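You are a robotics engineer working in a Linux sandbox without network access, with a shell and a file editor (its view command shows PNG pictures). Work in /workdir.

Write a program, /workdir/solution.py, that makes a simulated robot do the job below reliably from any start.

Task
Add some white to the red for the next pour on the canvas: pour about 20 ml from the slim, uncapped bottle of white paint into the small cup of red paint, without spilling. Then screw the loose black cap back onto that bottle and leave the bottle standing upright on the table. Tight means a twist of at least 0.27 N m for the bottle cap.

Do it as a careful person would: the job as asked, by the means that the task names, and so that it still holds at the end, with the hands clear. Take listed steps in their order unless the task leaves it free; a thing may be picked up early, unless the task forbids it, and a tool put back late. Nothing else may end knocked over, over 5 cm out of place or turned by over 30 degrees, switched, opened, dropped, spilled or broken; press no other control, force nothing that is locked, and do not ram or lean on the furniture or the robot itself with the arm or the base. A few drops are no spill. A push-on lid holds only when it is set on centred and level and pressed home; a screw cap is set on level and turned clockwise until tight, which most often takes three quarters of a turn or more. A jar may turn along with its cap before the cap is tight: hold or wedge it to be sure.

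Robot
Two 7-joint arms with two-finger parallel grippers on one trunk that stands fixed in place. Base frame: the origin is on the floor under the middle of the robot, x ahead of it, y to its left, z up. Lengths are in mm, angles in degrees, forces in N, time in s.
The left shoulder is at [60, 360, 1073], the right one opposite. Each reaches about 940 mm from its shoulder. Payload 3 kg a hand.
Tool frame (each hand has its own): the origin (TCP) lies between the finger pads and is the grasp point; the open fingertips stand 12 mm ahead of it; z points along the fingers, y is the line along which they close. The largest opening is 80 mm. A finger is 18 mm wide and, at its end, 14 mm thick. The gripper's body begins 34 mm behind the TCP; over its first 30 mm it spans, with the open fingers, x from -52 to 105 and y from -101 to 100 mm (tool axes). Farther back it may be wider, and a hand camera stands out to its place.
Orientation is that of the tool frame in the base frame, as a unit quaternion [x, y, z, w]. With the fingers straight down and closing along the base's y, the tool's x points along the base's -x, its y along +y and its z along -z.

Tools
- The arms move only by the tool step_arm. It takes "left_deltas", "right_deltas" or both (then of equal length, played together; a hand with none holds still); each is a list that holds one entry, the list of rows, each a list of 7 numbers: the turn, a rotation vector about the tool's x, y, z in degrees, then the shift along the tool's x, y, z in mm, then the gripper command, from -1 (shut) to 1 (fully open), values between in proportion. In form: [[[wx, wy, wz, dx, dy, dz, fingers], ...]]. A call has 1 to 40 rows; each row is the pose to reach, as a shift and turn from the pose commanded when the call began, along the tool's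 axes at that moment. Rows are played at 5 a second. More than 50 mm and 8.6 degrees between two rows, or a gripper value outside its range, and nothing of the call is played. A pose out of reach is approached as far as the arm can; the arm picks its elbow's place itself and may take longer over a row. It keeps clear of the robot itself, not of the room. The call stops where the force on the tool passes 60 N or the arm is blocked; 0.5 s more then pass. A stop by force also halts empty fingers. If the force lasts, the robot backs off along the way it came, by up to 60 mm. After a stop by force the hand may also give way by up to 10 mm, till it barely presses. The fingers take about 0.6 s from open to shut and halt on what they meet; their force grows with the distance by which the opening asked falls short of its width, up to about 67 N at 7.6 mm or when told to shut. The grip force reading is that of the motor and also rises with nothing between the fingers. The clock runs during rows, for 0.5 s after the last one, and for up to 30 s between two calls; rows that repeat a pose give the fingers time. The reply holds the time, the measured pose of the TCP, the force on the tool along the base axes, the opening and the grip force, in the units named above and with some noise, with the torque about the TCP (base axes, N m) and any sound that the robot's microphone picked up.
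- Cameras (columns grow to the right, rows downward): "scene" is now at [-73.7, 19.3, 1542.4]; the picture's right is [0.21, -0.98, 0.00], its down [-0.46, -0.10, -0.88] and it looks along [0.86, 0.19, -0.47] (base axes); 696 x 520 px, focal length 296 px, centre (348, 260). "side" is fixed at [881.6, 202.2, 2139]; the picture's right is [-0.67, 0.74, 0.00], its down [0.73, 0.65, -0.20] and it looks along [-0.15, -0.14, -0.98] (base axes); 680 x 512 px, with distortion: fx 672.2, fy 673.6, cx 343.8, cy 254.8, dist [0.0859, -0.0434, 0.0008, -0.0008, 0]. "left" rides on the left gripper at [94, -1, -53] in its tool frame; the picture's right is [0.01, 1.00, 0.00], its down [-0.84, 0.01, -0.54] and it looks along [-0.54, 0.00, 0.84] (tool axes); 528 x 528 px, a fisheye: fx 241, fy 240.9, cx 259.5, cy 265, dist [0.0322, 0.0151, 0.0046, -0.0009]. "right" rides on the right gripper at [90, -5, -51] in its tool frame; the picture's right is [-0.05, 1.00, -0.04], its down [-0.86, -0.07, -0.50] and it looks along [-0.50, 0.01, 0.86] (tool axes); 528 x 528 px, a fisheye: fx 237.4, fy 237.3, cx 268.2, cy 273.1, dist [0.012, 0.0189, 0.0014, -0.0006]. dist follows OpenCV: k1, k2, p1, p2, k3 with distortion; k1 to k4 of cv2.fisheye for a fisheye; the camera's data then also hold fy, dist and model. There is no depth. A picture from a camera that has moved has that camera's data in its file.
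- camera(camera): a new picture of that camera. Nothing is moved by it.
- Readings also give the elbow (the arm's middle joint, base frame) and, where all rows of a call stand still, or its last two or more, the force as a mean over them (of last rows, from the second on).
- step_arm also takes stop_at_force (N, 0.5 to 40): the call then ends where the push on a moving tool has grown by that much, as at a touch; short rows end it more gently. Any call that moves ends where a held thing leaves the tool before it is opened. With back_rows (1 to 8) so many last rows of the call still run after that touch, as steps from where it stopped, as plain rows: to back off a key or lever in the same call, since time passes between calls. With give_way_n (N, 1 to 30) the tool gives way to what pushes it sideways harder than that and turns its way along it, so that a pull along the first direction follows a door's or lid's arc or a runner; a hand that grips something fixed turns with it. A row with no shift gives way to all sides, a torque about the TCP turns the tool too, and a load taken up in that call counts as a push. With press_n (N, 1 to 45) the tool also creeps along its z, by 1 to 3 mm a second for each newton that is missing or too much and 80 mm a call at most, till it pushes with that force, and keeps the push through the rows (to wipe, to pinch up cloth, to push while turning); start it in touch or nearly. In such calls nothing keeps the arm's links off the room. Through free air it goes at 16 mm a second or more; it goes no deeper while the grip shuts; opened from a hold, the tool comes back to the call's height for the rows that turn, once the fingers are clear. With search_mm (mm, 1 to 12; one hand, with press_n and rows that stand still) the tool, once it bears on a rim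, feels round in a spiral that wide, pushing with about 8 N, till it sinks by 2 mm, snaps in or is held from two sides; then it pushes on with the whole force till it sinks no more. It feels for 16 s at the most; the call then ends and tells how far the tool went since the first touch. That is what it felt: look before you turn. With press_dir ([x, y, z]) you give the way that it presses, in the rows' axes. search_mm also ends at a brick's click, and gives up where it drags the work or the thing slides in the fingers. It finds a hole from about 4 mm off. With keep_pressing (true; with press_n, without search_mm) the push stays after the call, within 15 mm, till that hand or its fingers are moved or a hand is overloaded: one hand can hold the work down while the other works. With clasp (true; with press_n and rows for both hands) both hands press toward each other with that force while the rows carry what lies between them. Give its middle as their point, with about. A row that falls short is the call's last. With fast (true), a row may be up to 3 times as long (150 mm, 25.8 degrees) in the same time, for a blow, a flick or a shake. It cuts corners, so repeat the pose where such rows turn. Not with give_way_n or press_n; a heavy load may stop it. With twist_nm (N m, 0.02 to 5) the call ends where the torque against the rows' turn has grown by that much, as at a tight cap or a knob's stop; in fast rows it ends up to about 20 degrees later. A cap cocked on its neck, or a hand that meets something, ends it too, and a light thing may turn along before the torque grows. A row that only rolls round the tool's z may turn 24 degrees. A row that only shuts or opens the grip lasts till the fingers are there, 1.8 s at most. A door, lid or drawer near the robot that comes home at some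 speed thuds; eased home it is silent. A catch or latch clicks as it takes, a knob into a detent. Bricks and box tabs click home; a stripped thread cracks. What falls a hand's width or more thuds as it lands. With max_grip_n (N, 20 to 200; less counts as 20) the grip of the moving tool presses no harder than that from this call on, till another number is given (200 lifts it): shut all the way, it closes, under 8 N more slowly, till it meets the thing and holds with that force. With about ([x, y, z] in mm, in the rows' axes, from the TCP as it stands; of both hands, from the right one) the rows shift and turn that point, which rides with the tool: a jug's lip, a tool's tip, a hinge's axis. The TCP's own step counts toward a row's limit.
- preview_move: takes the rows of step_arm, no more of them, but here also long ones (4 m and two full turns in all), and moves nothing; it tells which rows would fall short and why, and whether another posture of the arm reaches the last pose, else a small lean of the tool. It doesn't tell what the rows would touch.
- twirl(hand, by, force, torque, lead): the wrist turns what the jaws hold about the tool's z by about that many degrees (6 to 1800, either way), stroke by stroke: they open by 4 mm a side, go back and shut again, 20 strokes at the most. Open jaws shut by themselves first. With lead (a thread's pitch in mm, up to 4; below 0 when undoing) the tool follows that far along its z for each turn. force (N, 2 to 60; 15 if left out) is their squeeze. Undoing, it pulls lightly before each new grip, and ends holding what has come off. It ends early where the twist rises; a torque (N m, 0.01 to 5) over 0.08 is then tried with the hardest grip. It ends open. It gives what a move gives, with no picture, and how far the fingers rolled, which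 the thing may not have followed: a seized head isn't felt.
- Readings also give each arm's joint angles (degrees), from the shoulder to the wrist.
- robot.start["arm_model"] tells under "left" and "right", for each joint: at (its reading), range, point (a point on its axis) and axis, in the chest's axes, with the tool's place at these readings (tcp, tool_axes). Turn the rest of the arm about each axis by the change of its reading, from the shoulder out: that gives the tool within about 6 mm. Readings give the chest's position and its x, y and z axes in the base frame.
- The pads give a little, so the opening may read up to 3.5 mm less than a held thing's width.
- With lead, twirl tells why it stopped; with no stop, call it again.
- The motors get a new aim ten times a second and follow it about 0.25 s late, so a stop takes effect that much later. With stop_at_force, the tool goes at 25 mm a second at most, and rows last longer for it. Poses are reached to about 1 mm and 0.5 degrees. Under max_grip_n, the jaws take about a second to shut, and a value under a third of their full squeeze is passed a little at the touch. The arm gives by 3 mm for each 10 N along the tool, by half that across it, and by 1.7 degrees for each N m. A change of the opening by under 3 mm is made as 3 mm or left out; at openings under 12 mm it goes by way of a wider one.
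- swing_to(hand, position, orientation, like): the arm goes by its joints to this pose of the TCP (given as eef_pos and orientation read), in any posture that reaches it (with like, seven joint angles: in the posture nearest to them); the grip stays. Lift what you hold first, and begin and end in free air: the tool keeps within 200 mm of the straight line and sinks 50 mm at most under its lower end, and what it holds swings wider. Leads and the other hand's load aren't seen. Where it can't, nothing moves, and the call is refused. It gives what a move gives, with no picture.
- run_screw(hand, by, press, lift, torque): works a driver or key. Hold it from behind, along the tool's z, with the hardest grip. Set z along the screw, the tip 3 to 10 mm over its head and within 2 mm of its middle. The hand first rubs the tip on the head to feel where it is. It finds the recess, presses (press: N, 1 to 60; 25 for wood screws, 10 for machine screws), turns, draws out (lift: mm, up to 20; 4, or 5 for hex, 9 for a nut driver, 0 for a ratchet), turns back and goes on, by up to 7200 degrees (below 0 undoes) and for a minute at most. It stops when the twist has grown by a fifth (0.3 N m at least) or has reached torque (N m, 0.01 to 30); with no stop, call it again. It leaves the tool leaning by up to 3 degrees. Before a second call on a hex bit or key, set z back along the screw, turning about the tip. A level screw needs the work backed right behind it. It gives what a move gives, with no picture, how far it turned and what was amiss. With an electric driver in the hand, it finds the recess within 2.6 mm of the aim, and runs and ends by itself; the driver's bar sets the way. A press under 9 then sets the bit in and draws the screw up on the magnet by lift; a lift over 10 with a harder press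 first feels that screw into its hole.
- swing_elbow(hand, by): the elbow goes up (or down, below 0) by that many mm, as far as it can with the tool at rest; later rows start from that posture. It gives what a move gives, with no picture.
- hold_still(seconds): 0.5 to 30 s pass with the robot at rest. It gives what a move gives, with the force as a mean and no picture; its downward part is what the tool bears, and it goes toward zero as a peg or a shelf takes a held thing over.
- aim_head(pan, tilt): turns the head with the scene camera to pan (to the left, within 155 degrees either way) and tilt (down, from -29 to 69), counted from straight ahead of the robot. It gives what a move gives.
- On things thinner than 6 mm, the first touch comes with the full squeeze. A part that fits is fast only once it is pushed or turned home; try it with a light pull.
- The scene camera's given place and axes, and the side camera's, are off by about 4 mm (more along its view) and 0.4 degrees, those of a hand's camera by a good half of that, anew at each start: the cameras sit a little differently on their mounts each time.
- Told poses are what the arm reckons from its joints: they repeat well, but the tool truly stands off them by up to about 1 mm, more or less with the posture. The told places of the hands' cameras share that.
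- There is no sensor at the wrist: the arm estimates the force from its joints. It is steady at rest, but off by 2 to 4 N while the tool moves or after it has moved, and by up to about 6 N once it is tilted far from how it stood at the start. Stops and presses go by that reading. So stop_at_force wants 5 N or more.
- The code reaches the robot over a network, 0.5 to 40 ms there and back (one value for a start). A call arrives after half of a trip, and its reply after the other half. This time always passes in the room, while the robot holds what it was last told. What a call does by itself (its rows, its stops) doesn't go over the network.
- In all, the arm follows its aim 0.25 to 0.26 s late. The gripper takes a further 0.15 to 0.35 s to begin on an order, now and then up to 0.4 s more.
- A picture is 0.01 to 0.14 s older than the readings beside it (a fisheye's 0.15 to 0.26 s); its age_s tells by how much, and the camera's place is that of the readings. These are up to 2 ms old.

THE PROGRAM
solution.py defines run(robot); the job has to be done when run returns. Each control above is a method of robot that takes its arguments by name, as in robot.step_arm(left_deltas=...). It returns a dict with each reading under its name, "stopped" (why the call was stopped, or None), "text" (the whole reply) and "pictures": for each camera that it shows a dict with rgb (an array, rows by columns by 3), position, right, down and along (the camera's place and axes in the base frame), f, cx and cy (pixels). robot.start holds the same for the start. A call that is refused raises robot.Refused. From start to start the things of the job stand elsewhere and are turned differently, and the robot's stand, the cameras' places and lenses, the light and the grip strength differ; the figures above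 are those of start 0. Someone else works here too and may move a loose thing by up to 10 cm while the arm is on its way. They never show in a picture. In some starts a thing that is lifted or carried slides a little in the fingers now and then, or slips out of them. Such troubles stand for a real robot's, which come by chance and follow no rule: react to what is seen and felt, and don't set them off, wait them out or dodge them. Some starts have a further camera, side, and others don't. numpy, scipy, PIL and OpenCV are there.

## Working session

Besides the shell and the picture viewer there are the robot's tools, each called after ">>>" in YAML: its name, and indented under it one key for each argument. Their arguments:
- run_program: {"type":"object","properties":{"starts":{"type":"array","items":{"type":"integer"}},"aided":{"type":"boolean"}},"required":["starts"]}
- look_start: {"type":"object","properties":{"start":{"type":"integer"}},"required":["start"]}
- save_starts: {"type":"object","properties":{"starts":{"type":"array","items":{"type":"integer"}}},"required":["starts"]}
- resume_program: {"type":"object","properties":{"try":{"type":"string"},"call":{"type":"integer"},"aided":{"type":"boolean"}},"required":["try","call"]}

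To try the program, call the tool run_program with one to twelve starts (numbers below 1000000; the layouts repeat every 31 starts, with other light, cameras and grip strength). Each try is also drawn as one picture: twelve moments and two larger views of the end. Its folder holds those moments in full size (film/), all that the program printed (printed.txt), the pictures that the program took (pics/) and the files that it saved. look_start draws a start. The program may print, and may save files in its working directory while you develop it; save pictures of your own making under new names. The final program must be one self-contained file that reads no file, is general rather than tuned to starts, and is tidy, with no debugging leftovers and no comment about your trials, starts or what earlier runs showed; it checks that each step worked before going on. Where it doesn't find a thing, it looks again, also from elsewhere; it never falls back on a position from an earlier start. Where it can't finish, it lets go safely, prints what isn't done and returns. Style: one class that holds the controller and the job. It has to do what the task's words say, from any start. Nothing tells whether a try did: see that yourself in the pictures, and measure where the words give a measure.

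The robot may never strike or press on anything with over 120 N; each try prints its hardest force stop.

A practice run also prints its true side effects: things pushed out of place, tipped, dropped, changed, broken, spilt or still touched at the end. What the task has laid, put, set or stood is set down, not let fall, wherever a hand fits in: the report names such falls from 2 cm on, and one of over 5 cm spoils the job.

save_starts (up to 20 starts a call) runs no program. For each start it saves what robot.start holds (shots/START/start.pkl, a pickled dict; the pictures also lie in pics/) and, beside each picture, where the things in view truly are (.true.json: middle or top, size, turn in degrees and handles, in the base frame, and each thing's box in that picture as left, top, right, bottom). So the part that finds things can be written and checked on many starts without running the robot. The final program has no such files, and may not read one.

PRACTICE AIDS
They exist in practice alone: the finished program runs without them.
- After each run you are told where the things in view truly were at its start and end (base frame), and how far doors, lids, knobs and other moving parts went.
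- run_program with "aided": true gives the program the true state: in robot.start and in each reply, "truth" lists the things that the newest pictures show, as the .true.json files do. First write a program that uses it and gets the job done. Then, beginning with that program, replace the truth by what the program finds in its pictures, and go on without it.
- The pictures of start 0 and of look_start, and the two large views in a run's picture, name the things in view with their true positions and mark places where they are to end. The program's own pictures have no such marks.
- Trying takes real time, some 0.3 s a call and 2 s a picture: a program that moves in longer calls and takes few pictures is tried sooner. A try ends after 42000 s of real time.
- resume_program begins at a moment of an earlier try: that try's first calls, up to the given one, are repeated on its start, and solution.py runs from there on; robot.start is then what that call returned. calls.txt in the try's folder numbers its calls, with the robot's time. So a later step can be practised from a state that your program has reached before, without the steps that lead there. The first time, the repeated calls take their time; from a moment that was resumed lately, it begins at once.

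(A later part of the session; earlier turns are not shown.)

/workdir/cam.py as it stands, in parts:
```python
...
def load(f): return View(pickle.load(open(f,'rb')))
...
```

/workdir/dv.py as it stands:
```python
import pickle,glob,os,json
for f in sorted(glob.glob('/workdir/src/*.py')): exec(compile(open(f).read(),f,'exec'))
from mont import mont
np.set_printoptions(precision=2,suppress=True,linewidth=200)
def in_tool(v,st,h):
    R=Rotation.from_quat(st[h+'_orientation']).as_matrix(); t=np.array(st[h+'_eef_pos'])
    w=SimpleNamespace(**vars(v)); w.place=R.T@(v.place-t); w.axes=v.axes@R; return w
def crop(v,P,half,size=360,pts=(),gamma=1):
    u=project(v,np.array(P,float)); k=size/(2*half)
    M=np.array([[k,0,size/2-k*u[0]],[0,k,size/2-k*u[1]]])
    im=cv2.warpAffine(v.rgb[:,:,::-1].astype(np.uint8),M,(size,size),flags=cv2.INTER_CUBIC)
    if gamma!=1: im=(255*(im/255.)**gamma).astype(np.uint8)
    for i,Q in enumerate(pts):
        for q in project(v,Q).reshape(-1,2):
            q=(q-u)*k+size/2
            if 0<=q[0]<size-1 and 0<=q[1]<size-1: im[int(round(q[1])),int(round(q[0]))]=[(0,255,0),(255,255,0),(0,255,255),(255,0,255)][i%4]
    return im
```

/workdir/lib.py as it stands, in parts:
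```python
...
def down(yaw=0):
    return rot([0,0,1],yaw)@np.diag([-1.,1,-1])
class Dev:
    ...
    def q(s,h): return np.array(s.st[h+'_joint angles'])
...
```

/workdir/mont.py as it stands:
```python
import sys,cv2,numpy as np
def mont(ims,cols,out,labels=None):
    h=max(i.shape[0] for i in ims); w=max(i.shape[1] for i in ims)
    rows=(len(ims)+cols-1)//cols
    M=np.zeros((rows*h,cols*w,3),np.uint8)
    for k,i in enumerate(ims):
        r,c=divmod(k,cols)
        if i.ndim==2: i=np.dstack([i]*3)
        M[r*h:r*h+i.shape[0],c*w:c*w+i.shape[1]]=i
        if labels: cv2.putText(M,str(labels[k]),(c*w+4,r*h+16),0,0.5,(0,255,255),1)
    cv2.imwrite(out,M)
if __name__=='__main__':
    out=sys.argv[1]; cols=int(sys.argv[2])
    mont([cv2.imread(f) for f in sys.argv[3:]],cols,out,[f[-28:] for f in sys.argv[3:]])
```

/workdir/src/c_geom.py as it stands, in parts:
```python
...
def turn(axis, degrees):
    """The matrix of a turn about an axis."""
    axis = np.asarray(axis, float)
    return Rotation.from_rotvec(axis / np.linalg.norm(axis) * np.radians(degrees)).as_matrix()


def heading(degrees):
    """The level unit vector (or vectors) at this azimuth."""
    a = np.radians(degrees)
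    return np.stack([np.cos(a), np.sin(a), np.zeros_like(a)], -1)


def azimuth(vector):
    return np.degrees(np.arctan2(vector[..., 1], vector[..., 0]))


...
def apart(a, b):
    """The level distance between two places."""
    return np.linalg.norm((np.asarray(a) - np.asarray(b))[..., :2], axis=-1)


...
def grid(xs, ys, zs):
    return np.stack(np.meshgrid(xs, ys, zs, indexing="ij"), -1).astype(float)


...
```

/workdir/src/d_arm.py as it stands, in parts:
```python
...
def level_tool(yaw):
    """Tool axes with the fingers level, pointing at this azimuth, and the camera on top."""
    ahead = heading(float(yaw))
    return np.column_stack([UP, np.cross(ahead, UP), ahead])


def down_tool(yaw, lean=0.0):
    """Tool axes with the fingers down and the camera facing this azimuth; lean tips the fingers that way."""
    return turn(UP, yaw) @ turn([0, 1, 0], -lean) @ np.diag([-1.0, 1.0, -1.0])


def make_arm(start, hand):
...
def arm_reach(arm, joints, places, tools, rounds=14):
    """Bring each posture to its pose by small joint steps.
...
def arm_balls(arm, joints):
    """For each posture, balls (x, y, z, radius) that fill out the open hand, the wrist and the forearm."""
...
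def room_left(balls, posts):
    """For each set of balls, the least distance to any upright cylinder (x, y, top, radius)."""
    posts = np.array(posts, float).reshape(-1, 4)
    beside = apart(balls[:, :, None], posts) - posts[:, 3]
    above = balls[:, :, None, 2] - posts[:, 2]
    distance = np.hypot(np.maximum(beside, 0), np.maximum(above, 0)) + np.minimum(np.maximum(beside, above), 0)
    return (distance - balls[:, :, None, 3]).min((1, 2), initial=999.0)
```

View /workdir/v/a.png

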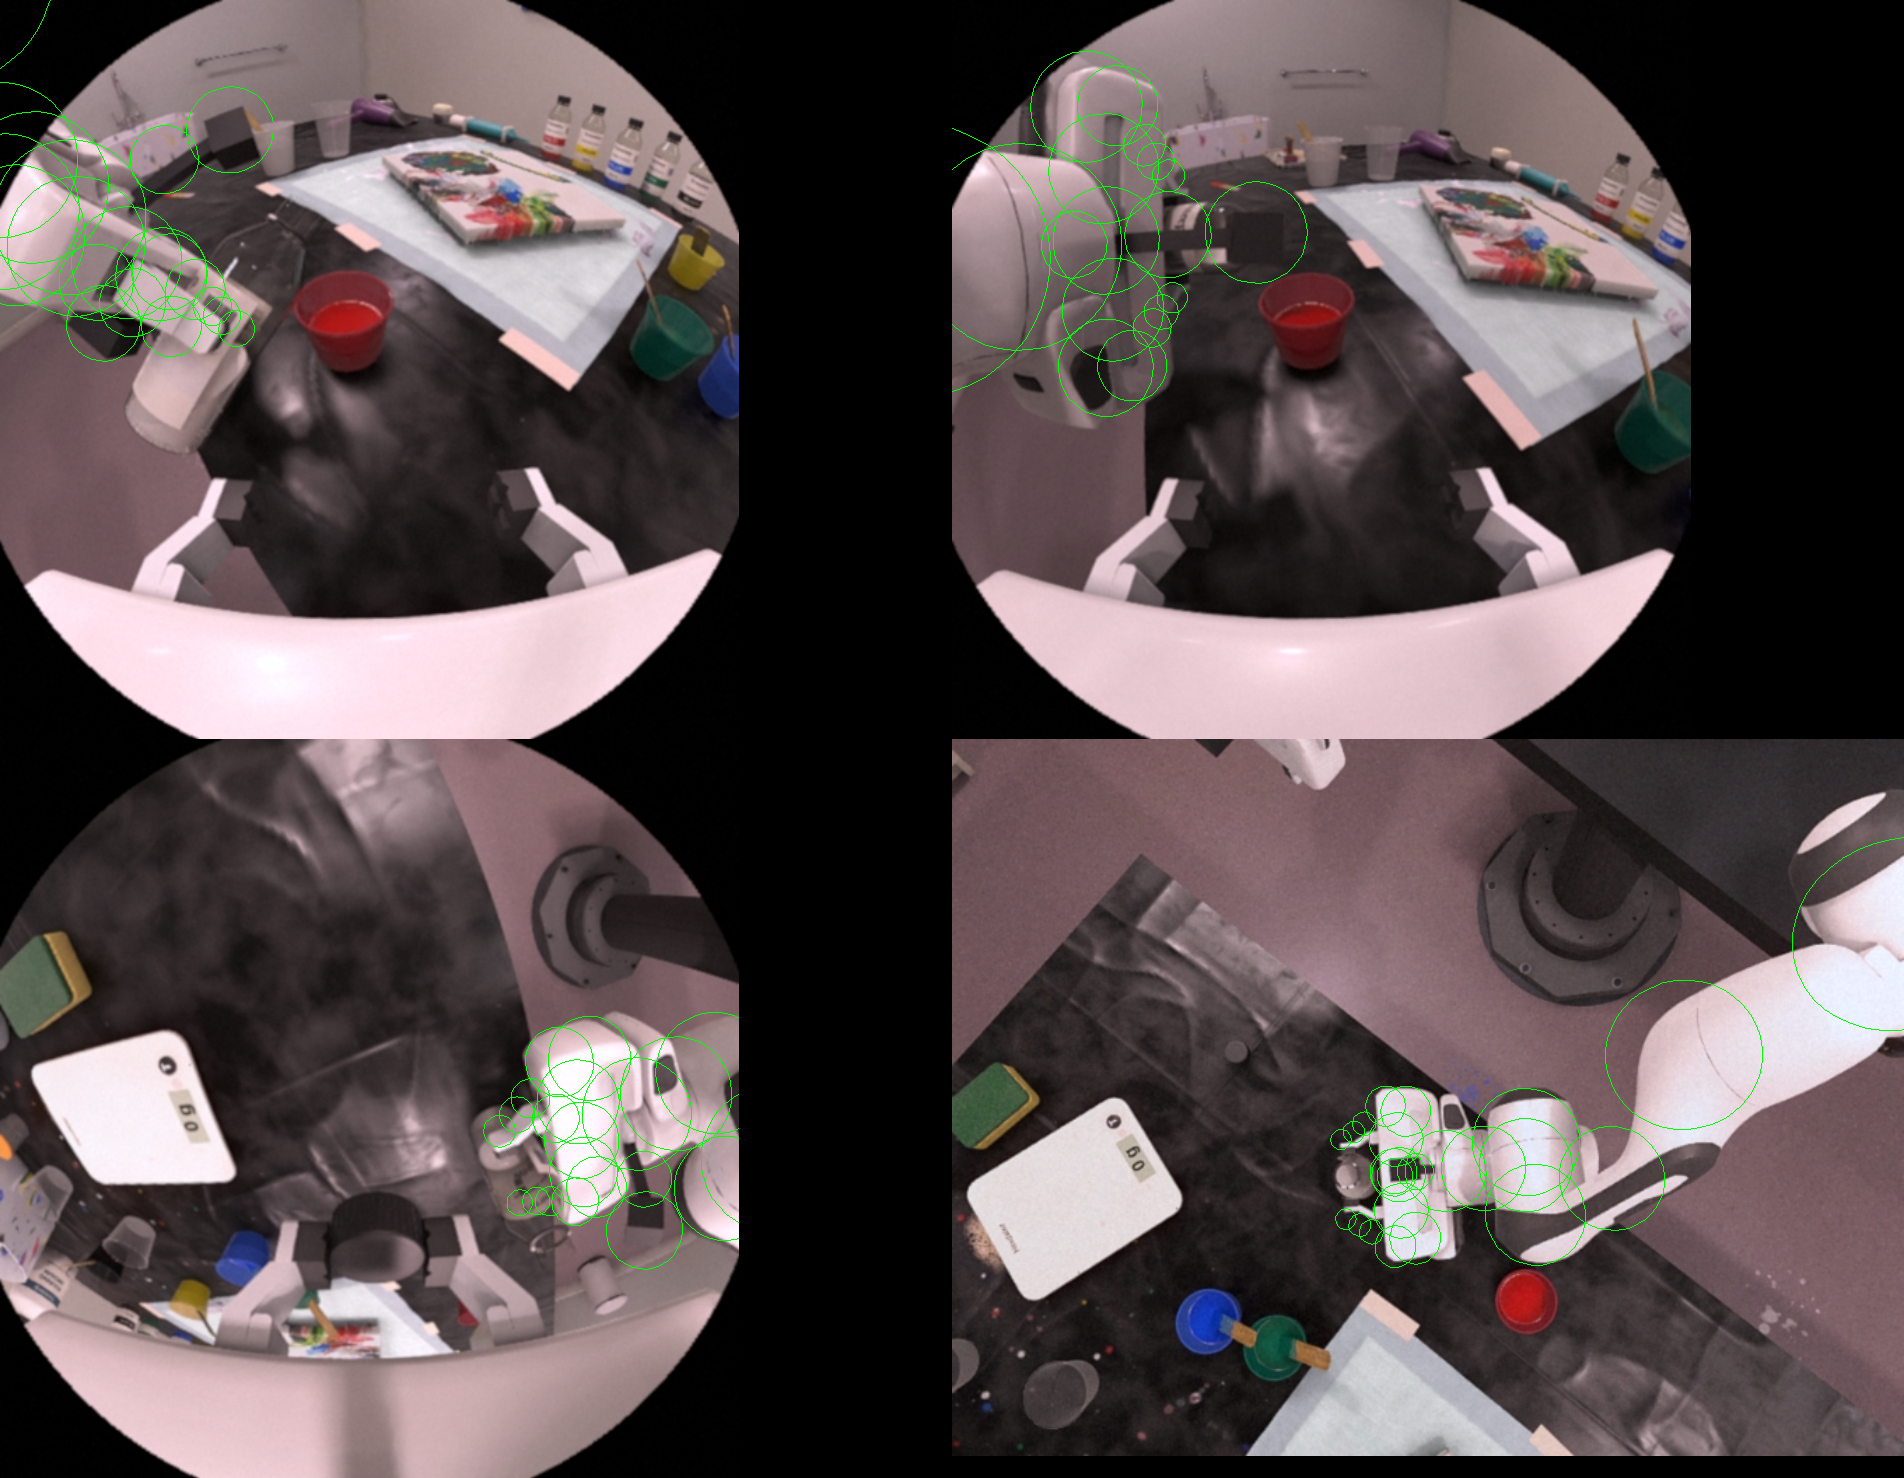

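```bash
cd /workdir; cat > src/b_const.py <<'E'

# The robot
PAD_CORNER = (7.15, 9.35, -3.45)  # the seam between pad and finger: tool x, depth behind the pad's face, tool z
FINGER_AHEAD = 12.0
STRAIGHT_ELBOW = 28.0
HAND_BALLS = np.array(
    [(x, side * y, z, radius) for side in (-1, 1) for x, y, z, radius in
     [(0, 47, 2, 12), (0, 55, -14, 13), (0, 64, -27, 14), (0, 83, -54, 24), (0, 75, -78, 30), (0, 42, -64, 32),
      (45, 45, -120, 26)]]
    + [(0, 0, -64, 32), (-35, 0, -58, 21), (95, 0, -62, 25), (60, 0, -85, 20), (0, 0, -120, 48),
       (0, 0, -165, 50), (0, 0, -215, 55)], float)

# The things, at their usual size
BOTTLE_RADIUS, BOTTLE_HEIGHT, LABEL_TOP = 26.7, 153.0, 92.0
COLLAR_RADIUS, COLLAR_HEIGHT, NECK_RADIUS = 16.0, 136.0, 13.0
CUP_RADIUS, CUP_FOOT_RADIUS, CUP_HEIGHT = 35.0, 25.5, 52.5
CAP_RADIUS, CAP_HEIGHT = 15.5, 16.0

# The job
GRIP_HEIGHT = 63.0
STAND_OFF = 90.0
LOOK_TILT = 60.0
TIGHT = 0.45
E
cat > src/m_job.py <<'E'


# ---------------------------------------------------------------- the job

class PaintJob:
    """The controller and the job. A step that can't be done raises RuntimeError."""

    def __init__(self, robot):
        self.robot = robot
        self.state = dict(robot.start)
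        self.arms = {hand: make_arm(robot.start, hand) for hand in HANDS}
        self.aim = {hand: self.pose(hand) for hand in HANDS}
        self.opening = {hand: 80.0 for hand in HANDS}
        self.camera_offsets = {}
        self.table = None  # the height of its top
        self.bottle = self.cup = self.cap = None  # the middles of their feet
        self.bottle_scale = self.cup_scale = 1.0
        self.clutter = []  # upright cylinders (x, y, top, radius)
        self.free_spots = None
        self.holder = None  # the hand that holds the bottle
        self.mouth = self.lean = None  # the held bottle's mouth in the tool frame, its turn about the tool's y
        self.wrist_side = None

    # ------------------------------------------------------------ moving

    def call(self, control, **arguments):
        reply = getattr(self.robot, control)(**arguments)
        self.state.update(reply)
        return reply

    def pose(self, hand):
        return (np.array(self.state[hand + "_eef_pos"]),
                Rotation.from_quat(self.state[hand + "_orientation"]).as_matrix())

    def joints(self, hand):
        return np.array(self.state[hand + "_joint angles"])

    def gap(self, hand):
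        return self.state[hand + "_finger_gap"]

    def off_aim(self, hand, pose):
        """How far the hand stands from a pose, in mm and in degrees."""
        place, tool = self.pose(hand)
        return np.linalg.norm(place - pose[0]), np.degrees(Rotation.from_matrix(tool.T @ pose[1]).magnitude())

    def play(self, hand, poses, **options):
        """Go through the poses, a row each. Returns why the motion stopped early, or None."""
        for first in range(0, len(poses), 40):
            chunk = poses[first:first + 40]
            origin, axes = self.aim[hand]
            rows = [[*np.degrees(Rotation.from_matrix(axes.T @ tool).as_rotvec()).tolist(),
                     *(axes.T @ (place - origin)).tolist(), float(self.opening[hand]) / 40 - 1]
                    for place, tool in chunk]
            stopped = self.call("step_arm", **{hand + "_deltas": [rows]}, **options)["stopped"]
            shift, angle = self.off_aim(hand, chunk[-1])
            self.aim[hand] = self.pose(hand) if stopped or shift > 2.5 or angle > 1.2 else chunk[-1]
            if stopped:
                return stopped
        return None

    def line(self, hand, place, tool, step, swing):
        origin, axes = self.aim[hand]
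        twist = Rotation.from_matrix(axes.T @ (axes if tool is None else tool)).as_rotvec()
        count = int(max(np.linalg.norm(place - origin) / step, np.degrees(np.linalg.norm(twist)) / swing)) + 1
        shares = np.convolve(np.ones(count), np.ones(min(count, 3))).cumsum()
        return [(origin + s * (place - origin), axes @ Rotation.from_rotvec(s * twist).as_matrix())
                for s in shares / shares[-1]]

    def follow(self, hand, poses):
        """Play poses that lead through free air."""
        stopped = self.play(hand, poses)
        shift, angle = self.off_aim(hand, poses[-1])
        if stopped or shift > 8 or angle > 3:
            raise RuntimeError(f"the {hand} hand didn't get where it was sent ({stopped or 'out of reach'})")

    def move(self, hand, place, tool=None, step=35.0, swing=6.0):
        self.follow(hand, self.line(hand, place, tool, step, swing))

    def shift(self, hand, by, step=35.0):
        self.move(hand, self.aim[hand][0] + by, step=step)

    def settle(self, hand, place, tool):
        """Go to a pose, and take out what the arm misses it by."""
        self.move(hand, place, tool, step=15)
        for _ in range(3):
            if self.off_aim(hand, (place, tool))[0] < 0.6:
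                break
            self.play(hand, [(self.aim[hand][0] + 0.8 * (place - self.pose(hand)[0]), tool)])

    def touch_down(self, hand, depth):
        """Lower the hand till it meets something, by this much at most. Returns whether it did."""
        place, tool = self.aim[hand]
        steps = np.linspace(0, depth, int(depth / 2) + 2)[1:]
        return self.play(hand, [(place - s * UP, tool) for s in steps], stop_at_force=6) is not None

    def swing(self, hand, place, tool, posture):
        reply = self.call("swing_to", hand=hand, position=place.tolist(), like=posture.tolist(),
                          orientation=Rotation.from_matrix(tool).as_quat().tolist())
        self.aim[hand] = self.pose(hand)
        if reply["stopped"] or self.off_aim(hand, (place, tool))[0] > 10:
            raise RuntimeError(f"the {hand} arm didn't get where it was swung ({reply['stopped']})")

    def fingers(self, hand, opening, **options):
        self.opening[hand] = min(opening, 80.0)
        self.play(hand, [self.aim[hand]] * 2, **options)

    def release(self, hand, opening):
        """Open by stages, so that nothing that clings to a pad is flung."""
        width = self.gap(hand)
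        for stage in (width + 4, width + 7.5, width + 11, width + 16, opening):
            if stage <= opening:
                self.fingers(hand, stage)

    def hover(self, hand, place, yaw=0.0):
        """Bring the empty hand to a place high over the table, fingers down."""
        arm, place, tool = self.arms[hand], np.array(place, float), down_tool(yaw)
        if self.aim[hand][1][2, 2] < -0.7:
            self.move(hand, place, tool, step=45, swing=8)
        else:
            posture, _ = arm_reach(arm, np.array([[0.0, 0, 0, 110, 0, 70, 0]]), place[None], tool[None])
            self.swing(hand, place, tool, posture[0])

    def park(self, hand):
        self.hover(hand, [500, 420 * self.arms[hand].mirror, 1130])

    # ------------------------------------------------------------ planning

    def posts(self, *names):
        """The named things and the clutter, as upright cylinders."""
        sizes = {"bottle": (BOTTLE_HEIGHT + 5, BOTTLE_RADIUS), "cup": (CUP_HEIGHT, CUP_RADIUS),
                 "cap": (CAP_HEIGHT, CAP_RADIUS)}
        return self.clutter + [(*getattr(self, name)[:2], self.table + sizes[name][0], sizes[name][1])
                               for name in names if getattr(self, name) is not None]

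    def bearing(self, hand, place):
        return azimuth(place - self.arms[hand].points[0])

    def level_posture(self, hand, place, side):
        """A rough posture for level fingers; side tells which way the wrist is bent."""
        base = -self.arms[hand].mirror * self.bearing(hand, place)
        return np.array([base + 10 * side, 45, 0, 100, -125 * side, 60, -25 * side])

    def down_posture(self, hand, place, yaw):
        mirror, bearing = self.arms[hand].mirror, self.bearing(hand, place)
        return np.array([-mirror * bearing, 35, 0, 80, 0, 65, mirror * (yaw - bearing)])

    def rate(self, hand, postures, paths, posts):
        """For each path of poses: its least slack in the joints, its least room, and its first posture."""
        arm, joints = self.arms[hand], np.array(postures, float)
        slack = room = np.full(len(paths), 999.0)
        first = None
        for poses in zip(*paths):
            joints, spare = arm_reach(arm, joints, np.array([p[0] for p in poses]), np.array([p[1] for p in poses]))
            first = joints if first is None else first
            balls = arm_balls(arm, joints)
            over_table = (balls[..., 2] - balls[..., 3]).min(1) - self.table
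            slack = np.minimum(slack, spare)
            room = np.minimum(room, np.where(over_table < 0, over_table, room_left(balls, posts)))
        return slack, room, first

    @staticmethod
    def merit(slack, room):
        """Above zero for a path that can be taken; it rises with both margins till they are ample."""
        return np.minimum(np.minimum(1.5 * (slack - 7), room - 3), 25)

    def plan_grasp(self, hand, side, height):
        """The best way for level fingers to come at the bottle."""
        bends = np.arange(14.0, 92.0, 4.0)
        yaws = self.bearing(hand, self.bottle) + self.arms[hand].mirror * side * bends
        grip = self.bottle + height * UP
        paths = [[(grip - back * heading(yaw) + lift * UP, level_tool(yaw)) for back, lift in
                  [(STAND_OFF, 150), (STAND_OFF, 0), (60, 0), (30, 0), (0, 0), (0, 80)]] for yaw in yaws]
        slack, room, first = self.rate(hand, [self.level_posture(hand, grip, side)] * len(paths), paths,
                                       self.posts("cup", "cap"))
        merit = self.merit(slack, room)
        best = np.argmax(merit - 0.05 * np.abs(bends - 36))
        return SimpleNamespace(merit=merit[best], yaw=yaws[best], posture=first[best])

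    def pour_pose(self, plan, tilt, mouth, lean):
        """The tool's pose with the bottle tipped by tilt and its lip over the cup."""
        ahead = heading(plan.way)
        upright = level_tool(plan.yaw) @ turn([0, 1, 0], -lean)
        tool = turn(np.cross(UP, ahead), tilt) @ upright
        lip = mouth + upright.T @ ahead * NECK_RADIUS
        over_rim = np.interp(tilt, [0, 45, 70, 85, 100], [190, 108, 58, 38, 33]) + plan.lift
        short = np.interp(tilt, [0, LOOK_TILT], [80, 6])
        return self.cup + (CUP_HEIGHT * self.cup_scale + over_rim) * UP - short * ahead - tool @ lip, tool

    def plan_pour(self, hand, side):
        """The best way to tip the bottle so that the hand's own camera looks into the cup."""
        mirror, bearing = self.arms[hand].mirror, self.bearing(hand, self.cup)
        plans = [SimpleNamespace(yaw=bearing + mirror * side * bend, way=bearing + mirror * (side * bend - slant),
                                 lift=max(0, slant - 70), cost=0.05 * abs(bend - 38) + 0.4 * (slant - 50))
                 for bend in range(18, 64, 5) for slant in (50, 56, 62, 70, 80)]
        mouth = np.array([BOTTLE_HEIGHT - GRIP_HEIGHT, 0, 0])
        paths = [[self.pour_pose(plan, tilt, mouth, 0) for tilt in range(0, 113, 14)] for plan in plans]
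        slack, room, _ = self.rate(hand, [self.level_posture(hand, self.cup, side)] * len(paths), paths,
                                   self.posts("cup"))
        for plan, merit in zip(plans, self.merit(slack, room + 10)):
            plan.merit = merit
        return max(plans, key=lambda plan: (plan.merit > 0, plan.merit - plan.cost))

    def plan_stand(self, hand, side):
        """The best free spot at which the left hand can hold the bottle while the right one caps it."""
        spots = self.free_spots[(apart(self.free_spots, self.cup) > 95) & (apart(self.free_spots, self.cap) > 90)]
        if not len(spots):
            raise RuntimeError("there is no free spot on the table to stand the bottle on")
        over = [[(spot + lift * UP, down_tool(0)) for lift in (200, 155)] for spot in spots]
        slack, _, _ = self.rate("right", [self.down_posture("right", spot, 0) for spot in spots], over, [])
        worth = np.minimum(self.merit(slack, 999), 0.3 * (apart(spots, self.cap) - 110))
        plans = [SimpleNamespace(spot=spots[i], merit=worth[i], bend=bend,
                                 yaw=self.bearing(hand, spots[i]) + self.arms[hand].mirror * side * bend)
                 for i in np.argsort(apart(spots, [730, -20, 0]) / 100 - worth)[:60] for bend in (25, 38, 52)]
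        paths = [[(plan.spot + (GRIP_HEIGHT + lift) * UP - back * heading(plan.yaw), level_tool(plan.yaw))
                  for back, lift in [(0, 80), (0, 0), (45, 0), (STAND_OFF, 0)]] for plan in plans]
        slack, room, _ = self.rate(hand, [self.level_posture(hand, plan.spot, side) for plan in plans], paths,
                                   self.posts("cup", "cap"))
        for plan, merit in zip(plans, self.merit(slack, room - 10)):
            plan.merit = min(plan.merit, merit)
        return max(plans, key=lambda plan: plan.merit - 0.05 * abs(plan.bend - 38)
                   - apart(plan.spot, [730, -20, 0]) / 50)

    def plan_cap_grasp(self):
        """The best way for the right hand to come down on the cap; it leans only where it must to reach."""
        bearing = self.bearing("right", self.cap)
        options = [(bearing + yaw, 0) for yaw in range(-90, 181, 15)]
        options += [(bearing + yaw, lean) for yaw in (-30, 0, 30) for lean in (10, 18)]
        options += [(bearing + yaw, -lean) for yaw in (150, 175) for lean in (15, 25, 35)]
        posts = self.posts("bottle", "cup")
        if self.holder == "left":
            posts += [(x, y, z + r, r) for x, y, z, r in arm_balls(self.arms["left"], self.joints("left")[None])[0, :-2]]
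        paths = [[(self.cap + lift * UP, down_tool(yaw, lean)) for lift in (120, 60, 16)] for yaw, lean in options]
        slack, room, _ = self.rate("right", [self.down_posture("right", self.cap, yaw) for yaw, _ in options],
                                   paths, posts)
        merit = self.merit(slack, room + 5)
        cost = np.array([0.03 * abs(yaw - 60) + (18 + 0.3 * abs(lean) if lean else 0) for yaw, lean in options])
        best = np.argmax(np.where(merit > 0, merit - cost, merit - 100))
        return SimpleNamespace(merit=merit[best], yaw=options[best][0], lean=options[best][1])
E
cat >> dv.py <<'E'
def layouts():
    L={}
    for i in sorted(int(d) for d in os.listdir('shots')):
        T=L.setdefault(i%31,{})
        for f in glob.glob(f'shots/{i}/pics/*.true.json'):
            for t in json.load(open(f))['things']: T.setdefault(t['name'],t)
    return L
def foot(t): return np.array([*t['centre'][:2],t['foot_top_z'][0]+0.0])
E
cat > t.py <<'E'
from dv import *
import time
s=pickle.load(open('shots/0/start.pkl','rb'))
for i,T in layouts().items():
    j=PaintJob(SimpleNamespace(start=s)); j.bottle=foot(T['white paint bottle']); j.cup=foot(T['red paint cup']); j.table=j.cup[2]
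    j.cap=foot(T['bottle cap']) if 'bottle cap' in T else np.array([790,-150,j.table])
    j.free_spots=grid(np.arange(690,830,15),np.arange(-220,160,15),[j.table]).reshape(-1,3)
    t=time.time(); o='%2d'%i
    for side in(1,-1):
        g=j.plan_grasp('left',side,63); p=j.plan_pour('left',side); q=j.plan_stand('left',side)
        o+=' | g %4.0f yaw %4.0f  p %4.0f %4.0f %3.0f  s %4.0f %s %4.0f'%(g.merit,g.yaw,p.merit,p.yaw,p.yaw-p.way,q.merit,q.spot[:2],q.yaw)
    c=j.plan_cap_grasp(); print(o,'| cap %.0f %.0f %.0f'%(c.merit,c.yaw,c.lean),'%.1fs'%(time.time()-t))
E
python3 t.py
```

```text
 0 | g  -12 yaw   56  p   25   17  50  s   17 [690.   5.]   23 | g   25 yaw  -44  p   25  -79  50  s   11 [ 690. -220.]  -68 | cap 25 63 0 0.6s
 1 | g   25 yaw    2  p   25   26  50  s   25 [735. -25.]    8 | g   25 yaw  -58  p   25  -70  50  s   20 [690. -55.]  -58 | cap 25 56 0 0.7s
 2 | g   25 yaw   35  p   25   22  50  s   25 [735. -25.]    8 | g  -25 yaw  -85  p   25  -59  50  s   21 [690. -85.]  -60 | cap 25 54 0 0.6s
 3 | g   25 yaw   -3  p   24    4  56  s   25 [735. -25.]    8 | g   25 yaw  -63  p   23  -62  50  s   25 [735. -25.]  -68 | cap 1 69 0 0.8s
 4 | g   25 yaw    9  p   25   42  50  s   25 [720.  35.]   12 | g   25 yaw  -59  p   25  -34  50  s   25 [720.  35.]  -64 | cap 25 61 0 0.8s
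 5 | g   25 yaw   17  p   25   35  50  s   25 [705.  50.]   12 | g   25 yaw  -51  p   25  -41  50  s   25 [705.  50.]  -64 | cap 25 63 0 0.6s
 6 | g   25 yaw   20  p   25   37  50  s   25 [690.  50.]   12 | g    6 yaw  -32  p   25  -44  50  s   25 [690.  50.]  -64 | cap 25 63 0 0.7s
 7 | g   25 yaw   -8  p   25   12  56  s   25 [735.   5.]   10 | g   25 yaw  -72  p   25  -54  50  s   25 [735.   5.]  -66 | cap 9 163 0 0.6s
 8 | g   25 yaw    6  p   25   23  50  s   25 [735. -10.]    9 | g  -20 yaw  -42  p   25  -63  50  s   18 [690. -70.]  -59 | cap 25 58 0 0.7s
 9 | g   19 yaw   -6  p   25   32  50  s   25 [720.  35.]   12 | g   25 yaw  -58  p   25  -54  50  s   25 [690.  35.]  -65 | cap 25 61 0 0.6s
10 | g   25 yaw   -8  p   25   40  50  s   25 [720.  35.]   12 | g   25 yaw  -76  p   25  -36  50  s   25 [720.  35.]  -64 | cap 9 151 0 0.6s
11 | g   25 yaw    9  p   25   17  50  s   25 [720.   5.]   10 | g    3 yaw  -43  p   25  -64  50  s   21 [690.  95.]  -48 | cap 25 58 0 0.6s
12 | g   -8 yaw   56  p   25   12  50  s   17 [690.  95.]    2 | g   25 yaw  -76  p   25  -69  50  s   25 [690.  95.]  -61 | cap 25 61 0 0.7s
13 | g   25 yaw   -3  p   25   34  50  s   25 [735. -25.]    8 | g   25 yaw  -71  p   25  -57  50  s   25 [735. -25.]  -68 | cap 22 70 0 0.7s
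14 | g   25 yaw   38  p   25   26  50  s   25 [705.  50.]   12 | g  -25 yaw  -38  p   25  -65  50  s   21 [ 690. -220.]  -81 | cap 25 49 10 0.7s
15 | g   25 yaw   -2  p   25   18  50  s   25 [735. -25.]    8 | g   -9 yaw  -50  p   25  -63  50  s    5 [ 690. -115.]  -62 | cap 25 53 0 0.7s
16 | g   25 yaw   -2  p   25   23  50  s   25 [735. -25.]    8 | g   25 yaw  -70  p   25  -53  50  s   25 [705. -25.]  -69 | cap 1 71 0 0.7s
17 | g   25 yaw   15  p   25   40  50  s   25 [705.  20.]   10 | g   25 yaw  -45  p   25  -56  50  s   25 [705.  20.]  -66 | cap 25 61 0 0.6s
18 | g   25 yaw   -6  p   25   17  50  s   25 [735.   5.]   10 | g   25 yaw  -74  p   25  -59  50  s   25 [690.  50.]  -64 | cap -2 194 0 0.6s
19 | g   25 yaw   -5  p   25   20  50  s   25 [735. -25.]    8 | g   25 yaw  -73  p   25  -56  50  s   25 [690. -25.]  -69 | cap 4 53 0 0.7s
20 | g   25 yaw   17  p   25   37  50  s   25 [705.   5.]    9 | g   20 yaw  -43  p   25  -39  50  s   25 [705.   5.]  -67 | cap 25 47 18 0.7s
21 | g   25 yaw    5  p   25   39  50  s   24 [690.  95.]   15 | g   25 yaw  -63  p   25  -37  50  s   24 [690.  95.]  -61 | cap 21 97 0 0.6s
22 | g   25 yaw   14  p   25   37  50  s   25 [705.  50.]   12 | g   22 yaw  -46  p   25  -49  50  s   25 [705.  50.]  -64 | cap 25 63 0 0.6s
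23 | g   25 yaw    5  p   25   16  50  s   25 [705.  20.]   10 | g   25 yaw  -63  p   25  -60  50  s   25 [690.  20.]  -66 | cap 23 61 0 0.6s
24 | g   25 yaw    1  p   25   12  50  s   25 [720. -10.]    9 | g   10 yaw  -51  p   25  -59  50  s   25 [690. -10.]  -68 | cap 20 118 0 0.6s
25 | g   25 yaw   12  p   25   24  50  s   25 [690.   5.]    9 | g  -21 yaw  -68  p   25  -67  50  s   18 [ 690. -220.]  -81 | cap 25 47 10 0.6s
26 | g   25 yaw    7  p   25   28  50  s   25 [735. -25.]    8 | g   17 yaw  -49  p   25  -48  50  s   25 [735. -40.]  -69 | cap 25 66 0 0.7s
27 | g   11 yaw   27  p   25   13  50  s   25 [690. -40.]    6 | g  -25 yaw  -53  p   25  -63  50  s   25 [690.  95.]  -61 | cap 25 53 0 0.6s
28 | g   25 yaw    6  p   25   30  50  s   25 [720. -10.]    9 | g   23 yaw  -54  p   25  -61  50  s   25 [705. -25.]  -69 | cap 20 59 0 0.6s
29 | g   25 yaw   10  p   25   27  50  s   25 [705.   5.]    9 | g   -9 yaw  -38  p   25  -64  50  s   21 [705. -10.]  -55 | cap 25 46 10 0.7s
30 | g   25 yaw    1  p   25   18  50  s   25 [720. -10.]    9 | g   -8 yaw  -47  p   25  -58  50  s   14 [690. 110.]  -47 | cap 9 58 0 0.6s
```

```bash
cd /workdir && ls && wc -l src/*.py && cat src/a_base.py src/b_const.py src/c_geom.py src/d_arm.py
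```

```text
cam.py
dv.py
e1.py
e2.py
e3.py
e4.py
e5.py
e6.py
k2.py
kin.py
lib.py
mont.py
pics
pk.py
runs
shots
solution.py
src
start0
summ.py
t.py
v
   15 src/a_base.py
   23 src/b_const.py
  132 src/c_geom.py
   74 src/d_arm.py
  238 src/m_job.py
  482 total
"""Pour about 20 ml of white paint into the cup of red paint, then screw the cap onto the bottle.

Lengths are in mm, angles in degrees and volumes in ml. Places are in the base frame unless they
are said to be in a tool frame.
"""
from types import SimpleNamespace

import cv2
import numpy as np
from scipy import ndimage
from scipy.optimize import least_squares
from scipy.spatial.transform import Rotation

UP = np.array([0.0, 0.0, 1.0])
HANDS = ("left", "right")

# The robot
PAD_CORNER = (7.15, 9.35, -3.45)  # the seam between pad and finger: tool x, depth behind the pad's face, tool z
FINGER_AHEAD = 12.0
STRAIGHT_ELBOW = 28.0
HAND_BALLS = np.array(
    [(x, side * y, z, radius) for side in (-1, 1) for x, y, z, radius in
     [(0, 47, 2, 12), (0, 55, -14, 13), (0, 64, -27, 14), (0, 83, -54, 24), (0, 75, -78, 30), (0, 42, -64, 32),
      (45, 45, -120, 26)]]
    + [(0, 0, -64, 32), (-35, 0, -58, 21), (95, 0, -62, 25), (60, 0, -85, 20), (0, 0, -120, 48),
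       (0, 0, -165, 50), (0, 0, -215, 55)], float)

# The things, at their usual size
BOTTLE_RADIUS, BOTTLE_HEIGHT, LABEL_TOP = 26.7, 153.0, 92.0
COLLAR_RADIUS, COLLAR_HEIGHT, NECK_RADIUS = 16.0, 136.0, 13.0
CUP_RADIUS, CUP_FOOT_RADIUS, CUP_HEIGHT = 35.0, 25.5, 52.5
CAP_RADIUS, CAP_HEIGHT = 15.5, 16.0

# The job
GRIP_HEIGHT = 63.0
STAND_OFF = 90.0
LOOK_TILT = 60.0
TIGHT = 0.45


# ---------------------------------------------------------------- geometry

def turn(axis, degrees):
    """The matrix of a turn about an axis."""
    axis = np.asarray(axis, float)
    return Rotation.from_rotvec(axis / np.linalg.norm(axis) * np.radians(degrees)).as_matrix()


def heading(degrees):
    """The level unit vector (or vectors) at this azimuth."""
    a = np.radians(degrees)
    return np.stack([np.cos(a), np.sin(a), np.zeros_like(a)], -1)


def azimuth(vector):
    return np.degrees(np.arctan2(vector[..., 1], vector[..., 0]))


def unit(vector):
    return vector / np.maximum(np.linalg.norm(vector, axis=-1, keepdims=True), 1e-9)


def apart(a, b):
    """The level distance between two places."""
    return np.linalg.norm((np.asarray(a) - np.asarray(b))[..., :2], axis=-1)


def spokes(count):
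    return heading(np.arange(count) * 360.0 / count)


def grid(xs, ys, zs):
    return np.stack(np.meshgrid(xs, ys, zs, indexing="ij"), -1).astype(float)


# ---------------------------------------------------------------- pictures

def make_view(picture):
    """A picture with its camera's data, and the image planes that the searches work on."""
    u, _, vt = np.linalg.svd(np.array([picture["right"], picture["down"], picture["along"]], float))
    rgb = np.asarray(picture["rgb"], np.float32)
    fisheye = picture.get("model") == "fisheye"
    return SimpleNamespace(
        rgb=rgb, grey=rgb.mean(2), place=np.array(picture["position"], float), axes=u @ vt,
        focal=np.array([picture["f"], picture.get("fy", picture["f"])]),
        centre=np.array([picture["cx"], picture["cy"]]) - 0.5,
        lens=np.array(picture["dist"], float) if fisheye else None,
        valid=np.ones(rgb.shape[:2], np.float32))


def project(view, points):
    """The pixels (column, row) at which the view shows the points."""
    local = (points - view.place) @ view.axes.T
    if view.lens is None:
        flat = local[..., :2] / np.maximum(local[..., 2:], 1e-3)
    else:
        off_axis = np.maximum(np.hypot(local[..., 0], local[..., 1]), 1e-9)
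        angle = np.arctan2(off_axis, local[..., 2])
        square, k = np.minimum(angle, 1.6) ** 2, view.lens
        bent = angle * (1 + square * (k[0] + square * (k[1] + square * (k[2] + square * k[3]))))
        flat = local[..., :2] * (bent / off_axis)[..., None]
    return flat * view.focal + view.centre


def read(image, pixels):
    """The values of an image plane at these pixels; zero outside the picture."""
    return ndimage.map_coordinates(image, [pixels[..., 1], pixels[..., 0]], order=1)


def fit_edges(sights, outline, guess, reaches, stiffness=0.0):
    """Fit a model to the places where an image falls off most steeply.

    sights is a list of (view, image). outline(view, parameters) gives points on the model's edges,
    the edges' directions there, and directions toward their dim side. Each round looks as many
    pixels to either side as its entry of reaches says. Returns the parameters, the share of edge
    points that agree with them, and the median contrast at those.
    """
    guess = np.array(guess, float)
    best = guess
    for reach in reaches:
        steps = np.arange(-reach - 1.5, reach + 1.6, 0.25)
        found = []
        for view, image in sights:
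            points, along, outward = outline(view, best)
            pixels = project(view, points)
            normal = unit(project(view, points + 0.1 * along) - pixels)[:, ::-1] * [1, -1]
            normal *= np.sign(((project(view, points + 0.1 * outward) - pixels) * normal).sum(1))[:, None]
            lines = pixels[:, None] + normal[:, None] * steps[:, None]
            fall = -4 * ndimage.gaussian_filter1d(read(image, lines), 3, axis=1, order=1)[:, 6:-6]
            shift = steps[6:-6][fall.argmax(1)]
            usable = (read(view.valid, lines).min(1) > 0.99) & (np.abs(shift) < reach) & (fall.max(1) > 0)
            found.append((view, pixels + normal * shift[:, None], normal, usable, fall.max(1)))
        usable = np.concatenate([f[3] for f in found])
        if usable.sum() < 8:
            return best, 0.0, 0.0

        def misfit(parameters):
            errors = [((project(view, outline(view, parameters)[0]) - aim) * normal).sum(1)[use]
                      for view, aim, normal, use, _ in found]
            return np.concatenate(errors + [(parameters - guess) * stiffness])

        fit = least_squares(misfit, best, loss="cauchy", f_scale=max(0.4, reach / 6))
        best = fit.x
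    agree = np.abs(fit.fun[:usable.sum()]) < 0.9
    contrast = np.concatenate([f[4] for f in found])[usable][agree]
    return best, agree.sum() / len(usable), float(np.median(contrast)) if agree.any() else 0.0


def camera_offset(view, gap):
    """How far a hand camera stands from its told place, judged by the seams behind the finger pads.

    The view is given in the tool frame. Returns None where the seams aren't seen.
    """
    x, depth, z = PAD_CORNER
    run = np.linspace(1.5, 14, 12)[:, None]
    points, along, inward = [], [], []
    for side in (-1, 1):
        for direction in ([0, 0, 1.0], [-1.0, 0, 0]):
            points.append([x, side * (gap / 2 + depth), z] + run * direction)
            along.append(0 * run + direction)
            inward.append(0 * run + [0, -side, 0])
    points, along, inward = (np.concatenate(part) for part in (points, along, inward))
    image = np.log(cv2.GaussianBlur(view.grey, (0, 0), 0.8) + 20)
    span = np.arange(-12, 12.1, 1.0)
    offsets = grid(span, span, span).reshape(-1, 1, 3)
    step = (read(image, project(view, points - 1.2 * inward - offsets))
            - read(image, project(view, points + 1.2 * inward - offsets)))
    start = offsets[np.minimum(step, 0.5).sum(1).argmax(), 0]
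    offset, share, _ = fit_edges([(view, view.grey)], lambda _, d: (points - d, along, inward), start, (3, 2))
    return offset if share > 0.7 else None


# ---------------------------------------------------------------- arms

def level_tool(yaw):
    """Tool axes with the fingers level, pointing at this azimuth, and the camera on top."""
    ahead = heading(float(yaw))
    return np.column_stack([UP, np.cross(ahead, UP), ahead])


def down_tool(yaw, lean=0.0):
    """Tool axes with the fingers down and the camera facing this azimuth; lean tips the fingers that way."""
    return turn(UP, yaw) @ turn([0, 1, 0], -lean) @ np.diag([-1.0, 1.0, -1.0])


def make_arm(start, hand):
    model, chest = start["arm_model"][hand], np.array(start["chest position"])
    to_base = np.array(start["chest axes"])
    return SimpleNamespace(
        at=np.array(model["at"]), limits=np.array(model["range"]), mirror=1 if hand == "left" else -1,
        points=np.array(model["point"]) @ to_base + chest, axes=unit(np.array(model["axis"]) @ to_base),
        tcp=np.array(model["tcp"]) @ to_base + chest, tool=(np.array(model["tool_axes"]) @ to_base).T)


def arm_frames(arm, joints):
    """For each row of joint angles: the tool's place and axes, and the joints' points and axes."""
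    count = len(joints)
    rotation, shift = np.tile(np.eye(3), (count, 1, 1)), np.zeros((count, 3))
    points, axes = [], []
    for point, axis, change in zip(arm.points, arm.axes, np.radians(joints - arm.at).T):
        points.append(rotation @ point + shift)
        axes.append(rotation @ axis)
        rotation = rotation @ Rotation.from_rotvec(change[:, None] * axis).as_matrix()
        shift = points[-1] - rotation @ point
    return rotation @ arm.tcp + shift, rotation @ arm.tool, np.stack(points, 1), np.stack(axes, 1)


def arm_reach(arm, joints, places, tools, rounds=14):
    """Bring each posture to its pose by small joint steps.

    Returns the postures and their slack: the degrees left to the nearest joint limit or to a
    stretched elbow, below zero where the pose isn't reached.
    """
    low, high = arm.limits.T.copy()
    low[3] = STRAIGHT_ELBOW
    for _ in range(rounds):
        tcp, tool, points, axes = arm_frames(arm, joints)
        twist = Rotation.from_matrix(tools @ tool.transpose(0, 2, 1)).as_rotvec()
        error = np.concatenate([(places - tcp) / 300, twist], 1)
        rates = np.concatenate([np.cross(axes, tcp[:, None] - points) / 300, axes], 2)
        step = rates @ np.linalg.solve(rates.transpose(0, 2, 1) @ rates + 1e-3 * np.eye(6), error[..., None])
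        step = np.degrees(step[..., 0])
        joints = np.clip(joints + step / np.maximum(1, np.abs(step).max(1, keepdims=True) / 20), low, high)
    slack = np.minimum(joints - low, high - joints).min(1)
    return joints, np.where(np.abs(error).max(1) < 0.005, slack, -99.0)


def arm_balls(arm, joints):
    """For each posture, balls (x, y, z, radius) that fill out the open hand, the wrist and the forearm."""
    tcp, tool, points, axes = arm_frames(arm, joints)
    wrist, elbow, across = points[:, 5], points[:, 3], -arm.mirror * axes[:, 5]
    links = [wrist, wrist + 80 * across, wrist + 80 * across + 0.25 * (elbow - wrist), (wrist + elbow) / 2, elbow]
    centres = np.concatenate([tcp[:, None] + HAND_BALLS[:, :3] @ tool.transpose(0, 2, 1), np.stack(links, 1)], 1)
    radii = np.concatenate([HAND_BALLS[:, 3], [58, 52, 50, 70, 75]])
    return np.concatenate([centres, np.broadcast_to(radii[:, None], (*centres.shape[:2], 1))], 2)


def room_left(balls, posts):
    """For each set of balls, the least distance to any upright cylinder (x, y, top, radius)."""
    posts = np.array(posts, float).reshape(-1, 4)
    beside = apart(balls[:, :, None], posts) - posts[:, 3]
    above = balls[:, :, None, 2] - posts[:, 2]
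    distance = np.hypot(np.maximum(beside, 0), np.maximum(above, 0)) + np.minimum(np.maximum(beside, above), 0)
    return (distance - balls[:, :, None, 3]).min((1, 2), initial=999.0)
```

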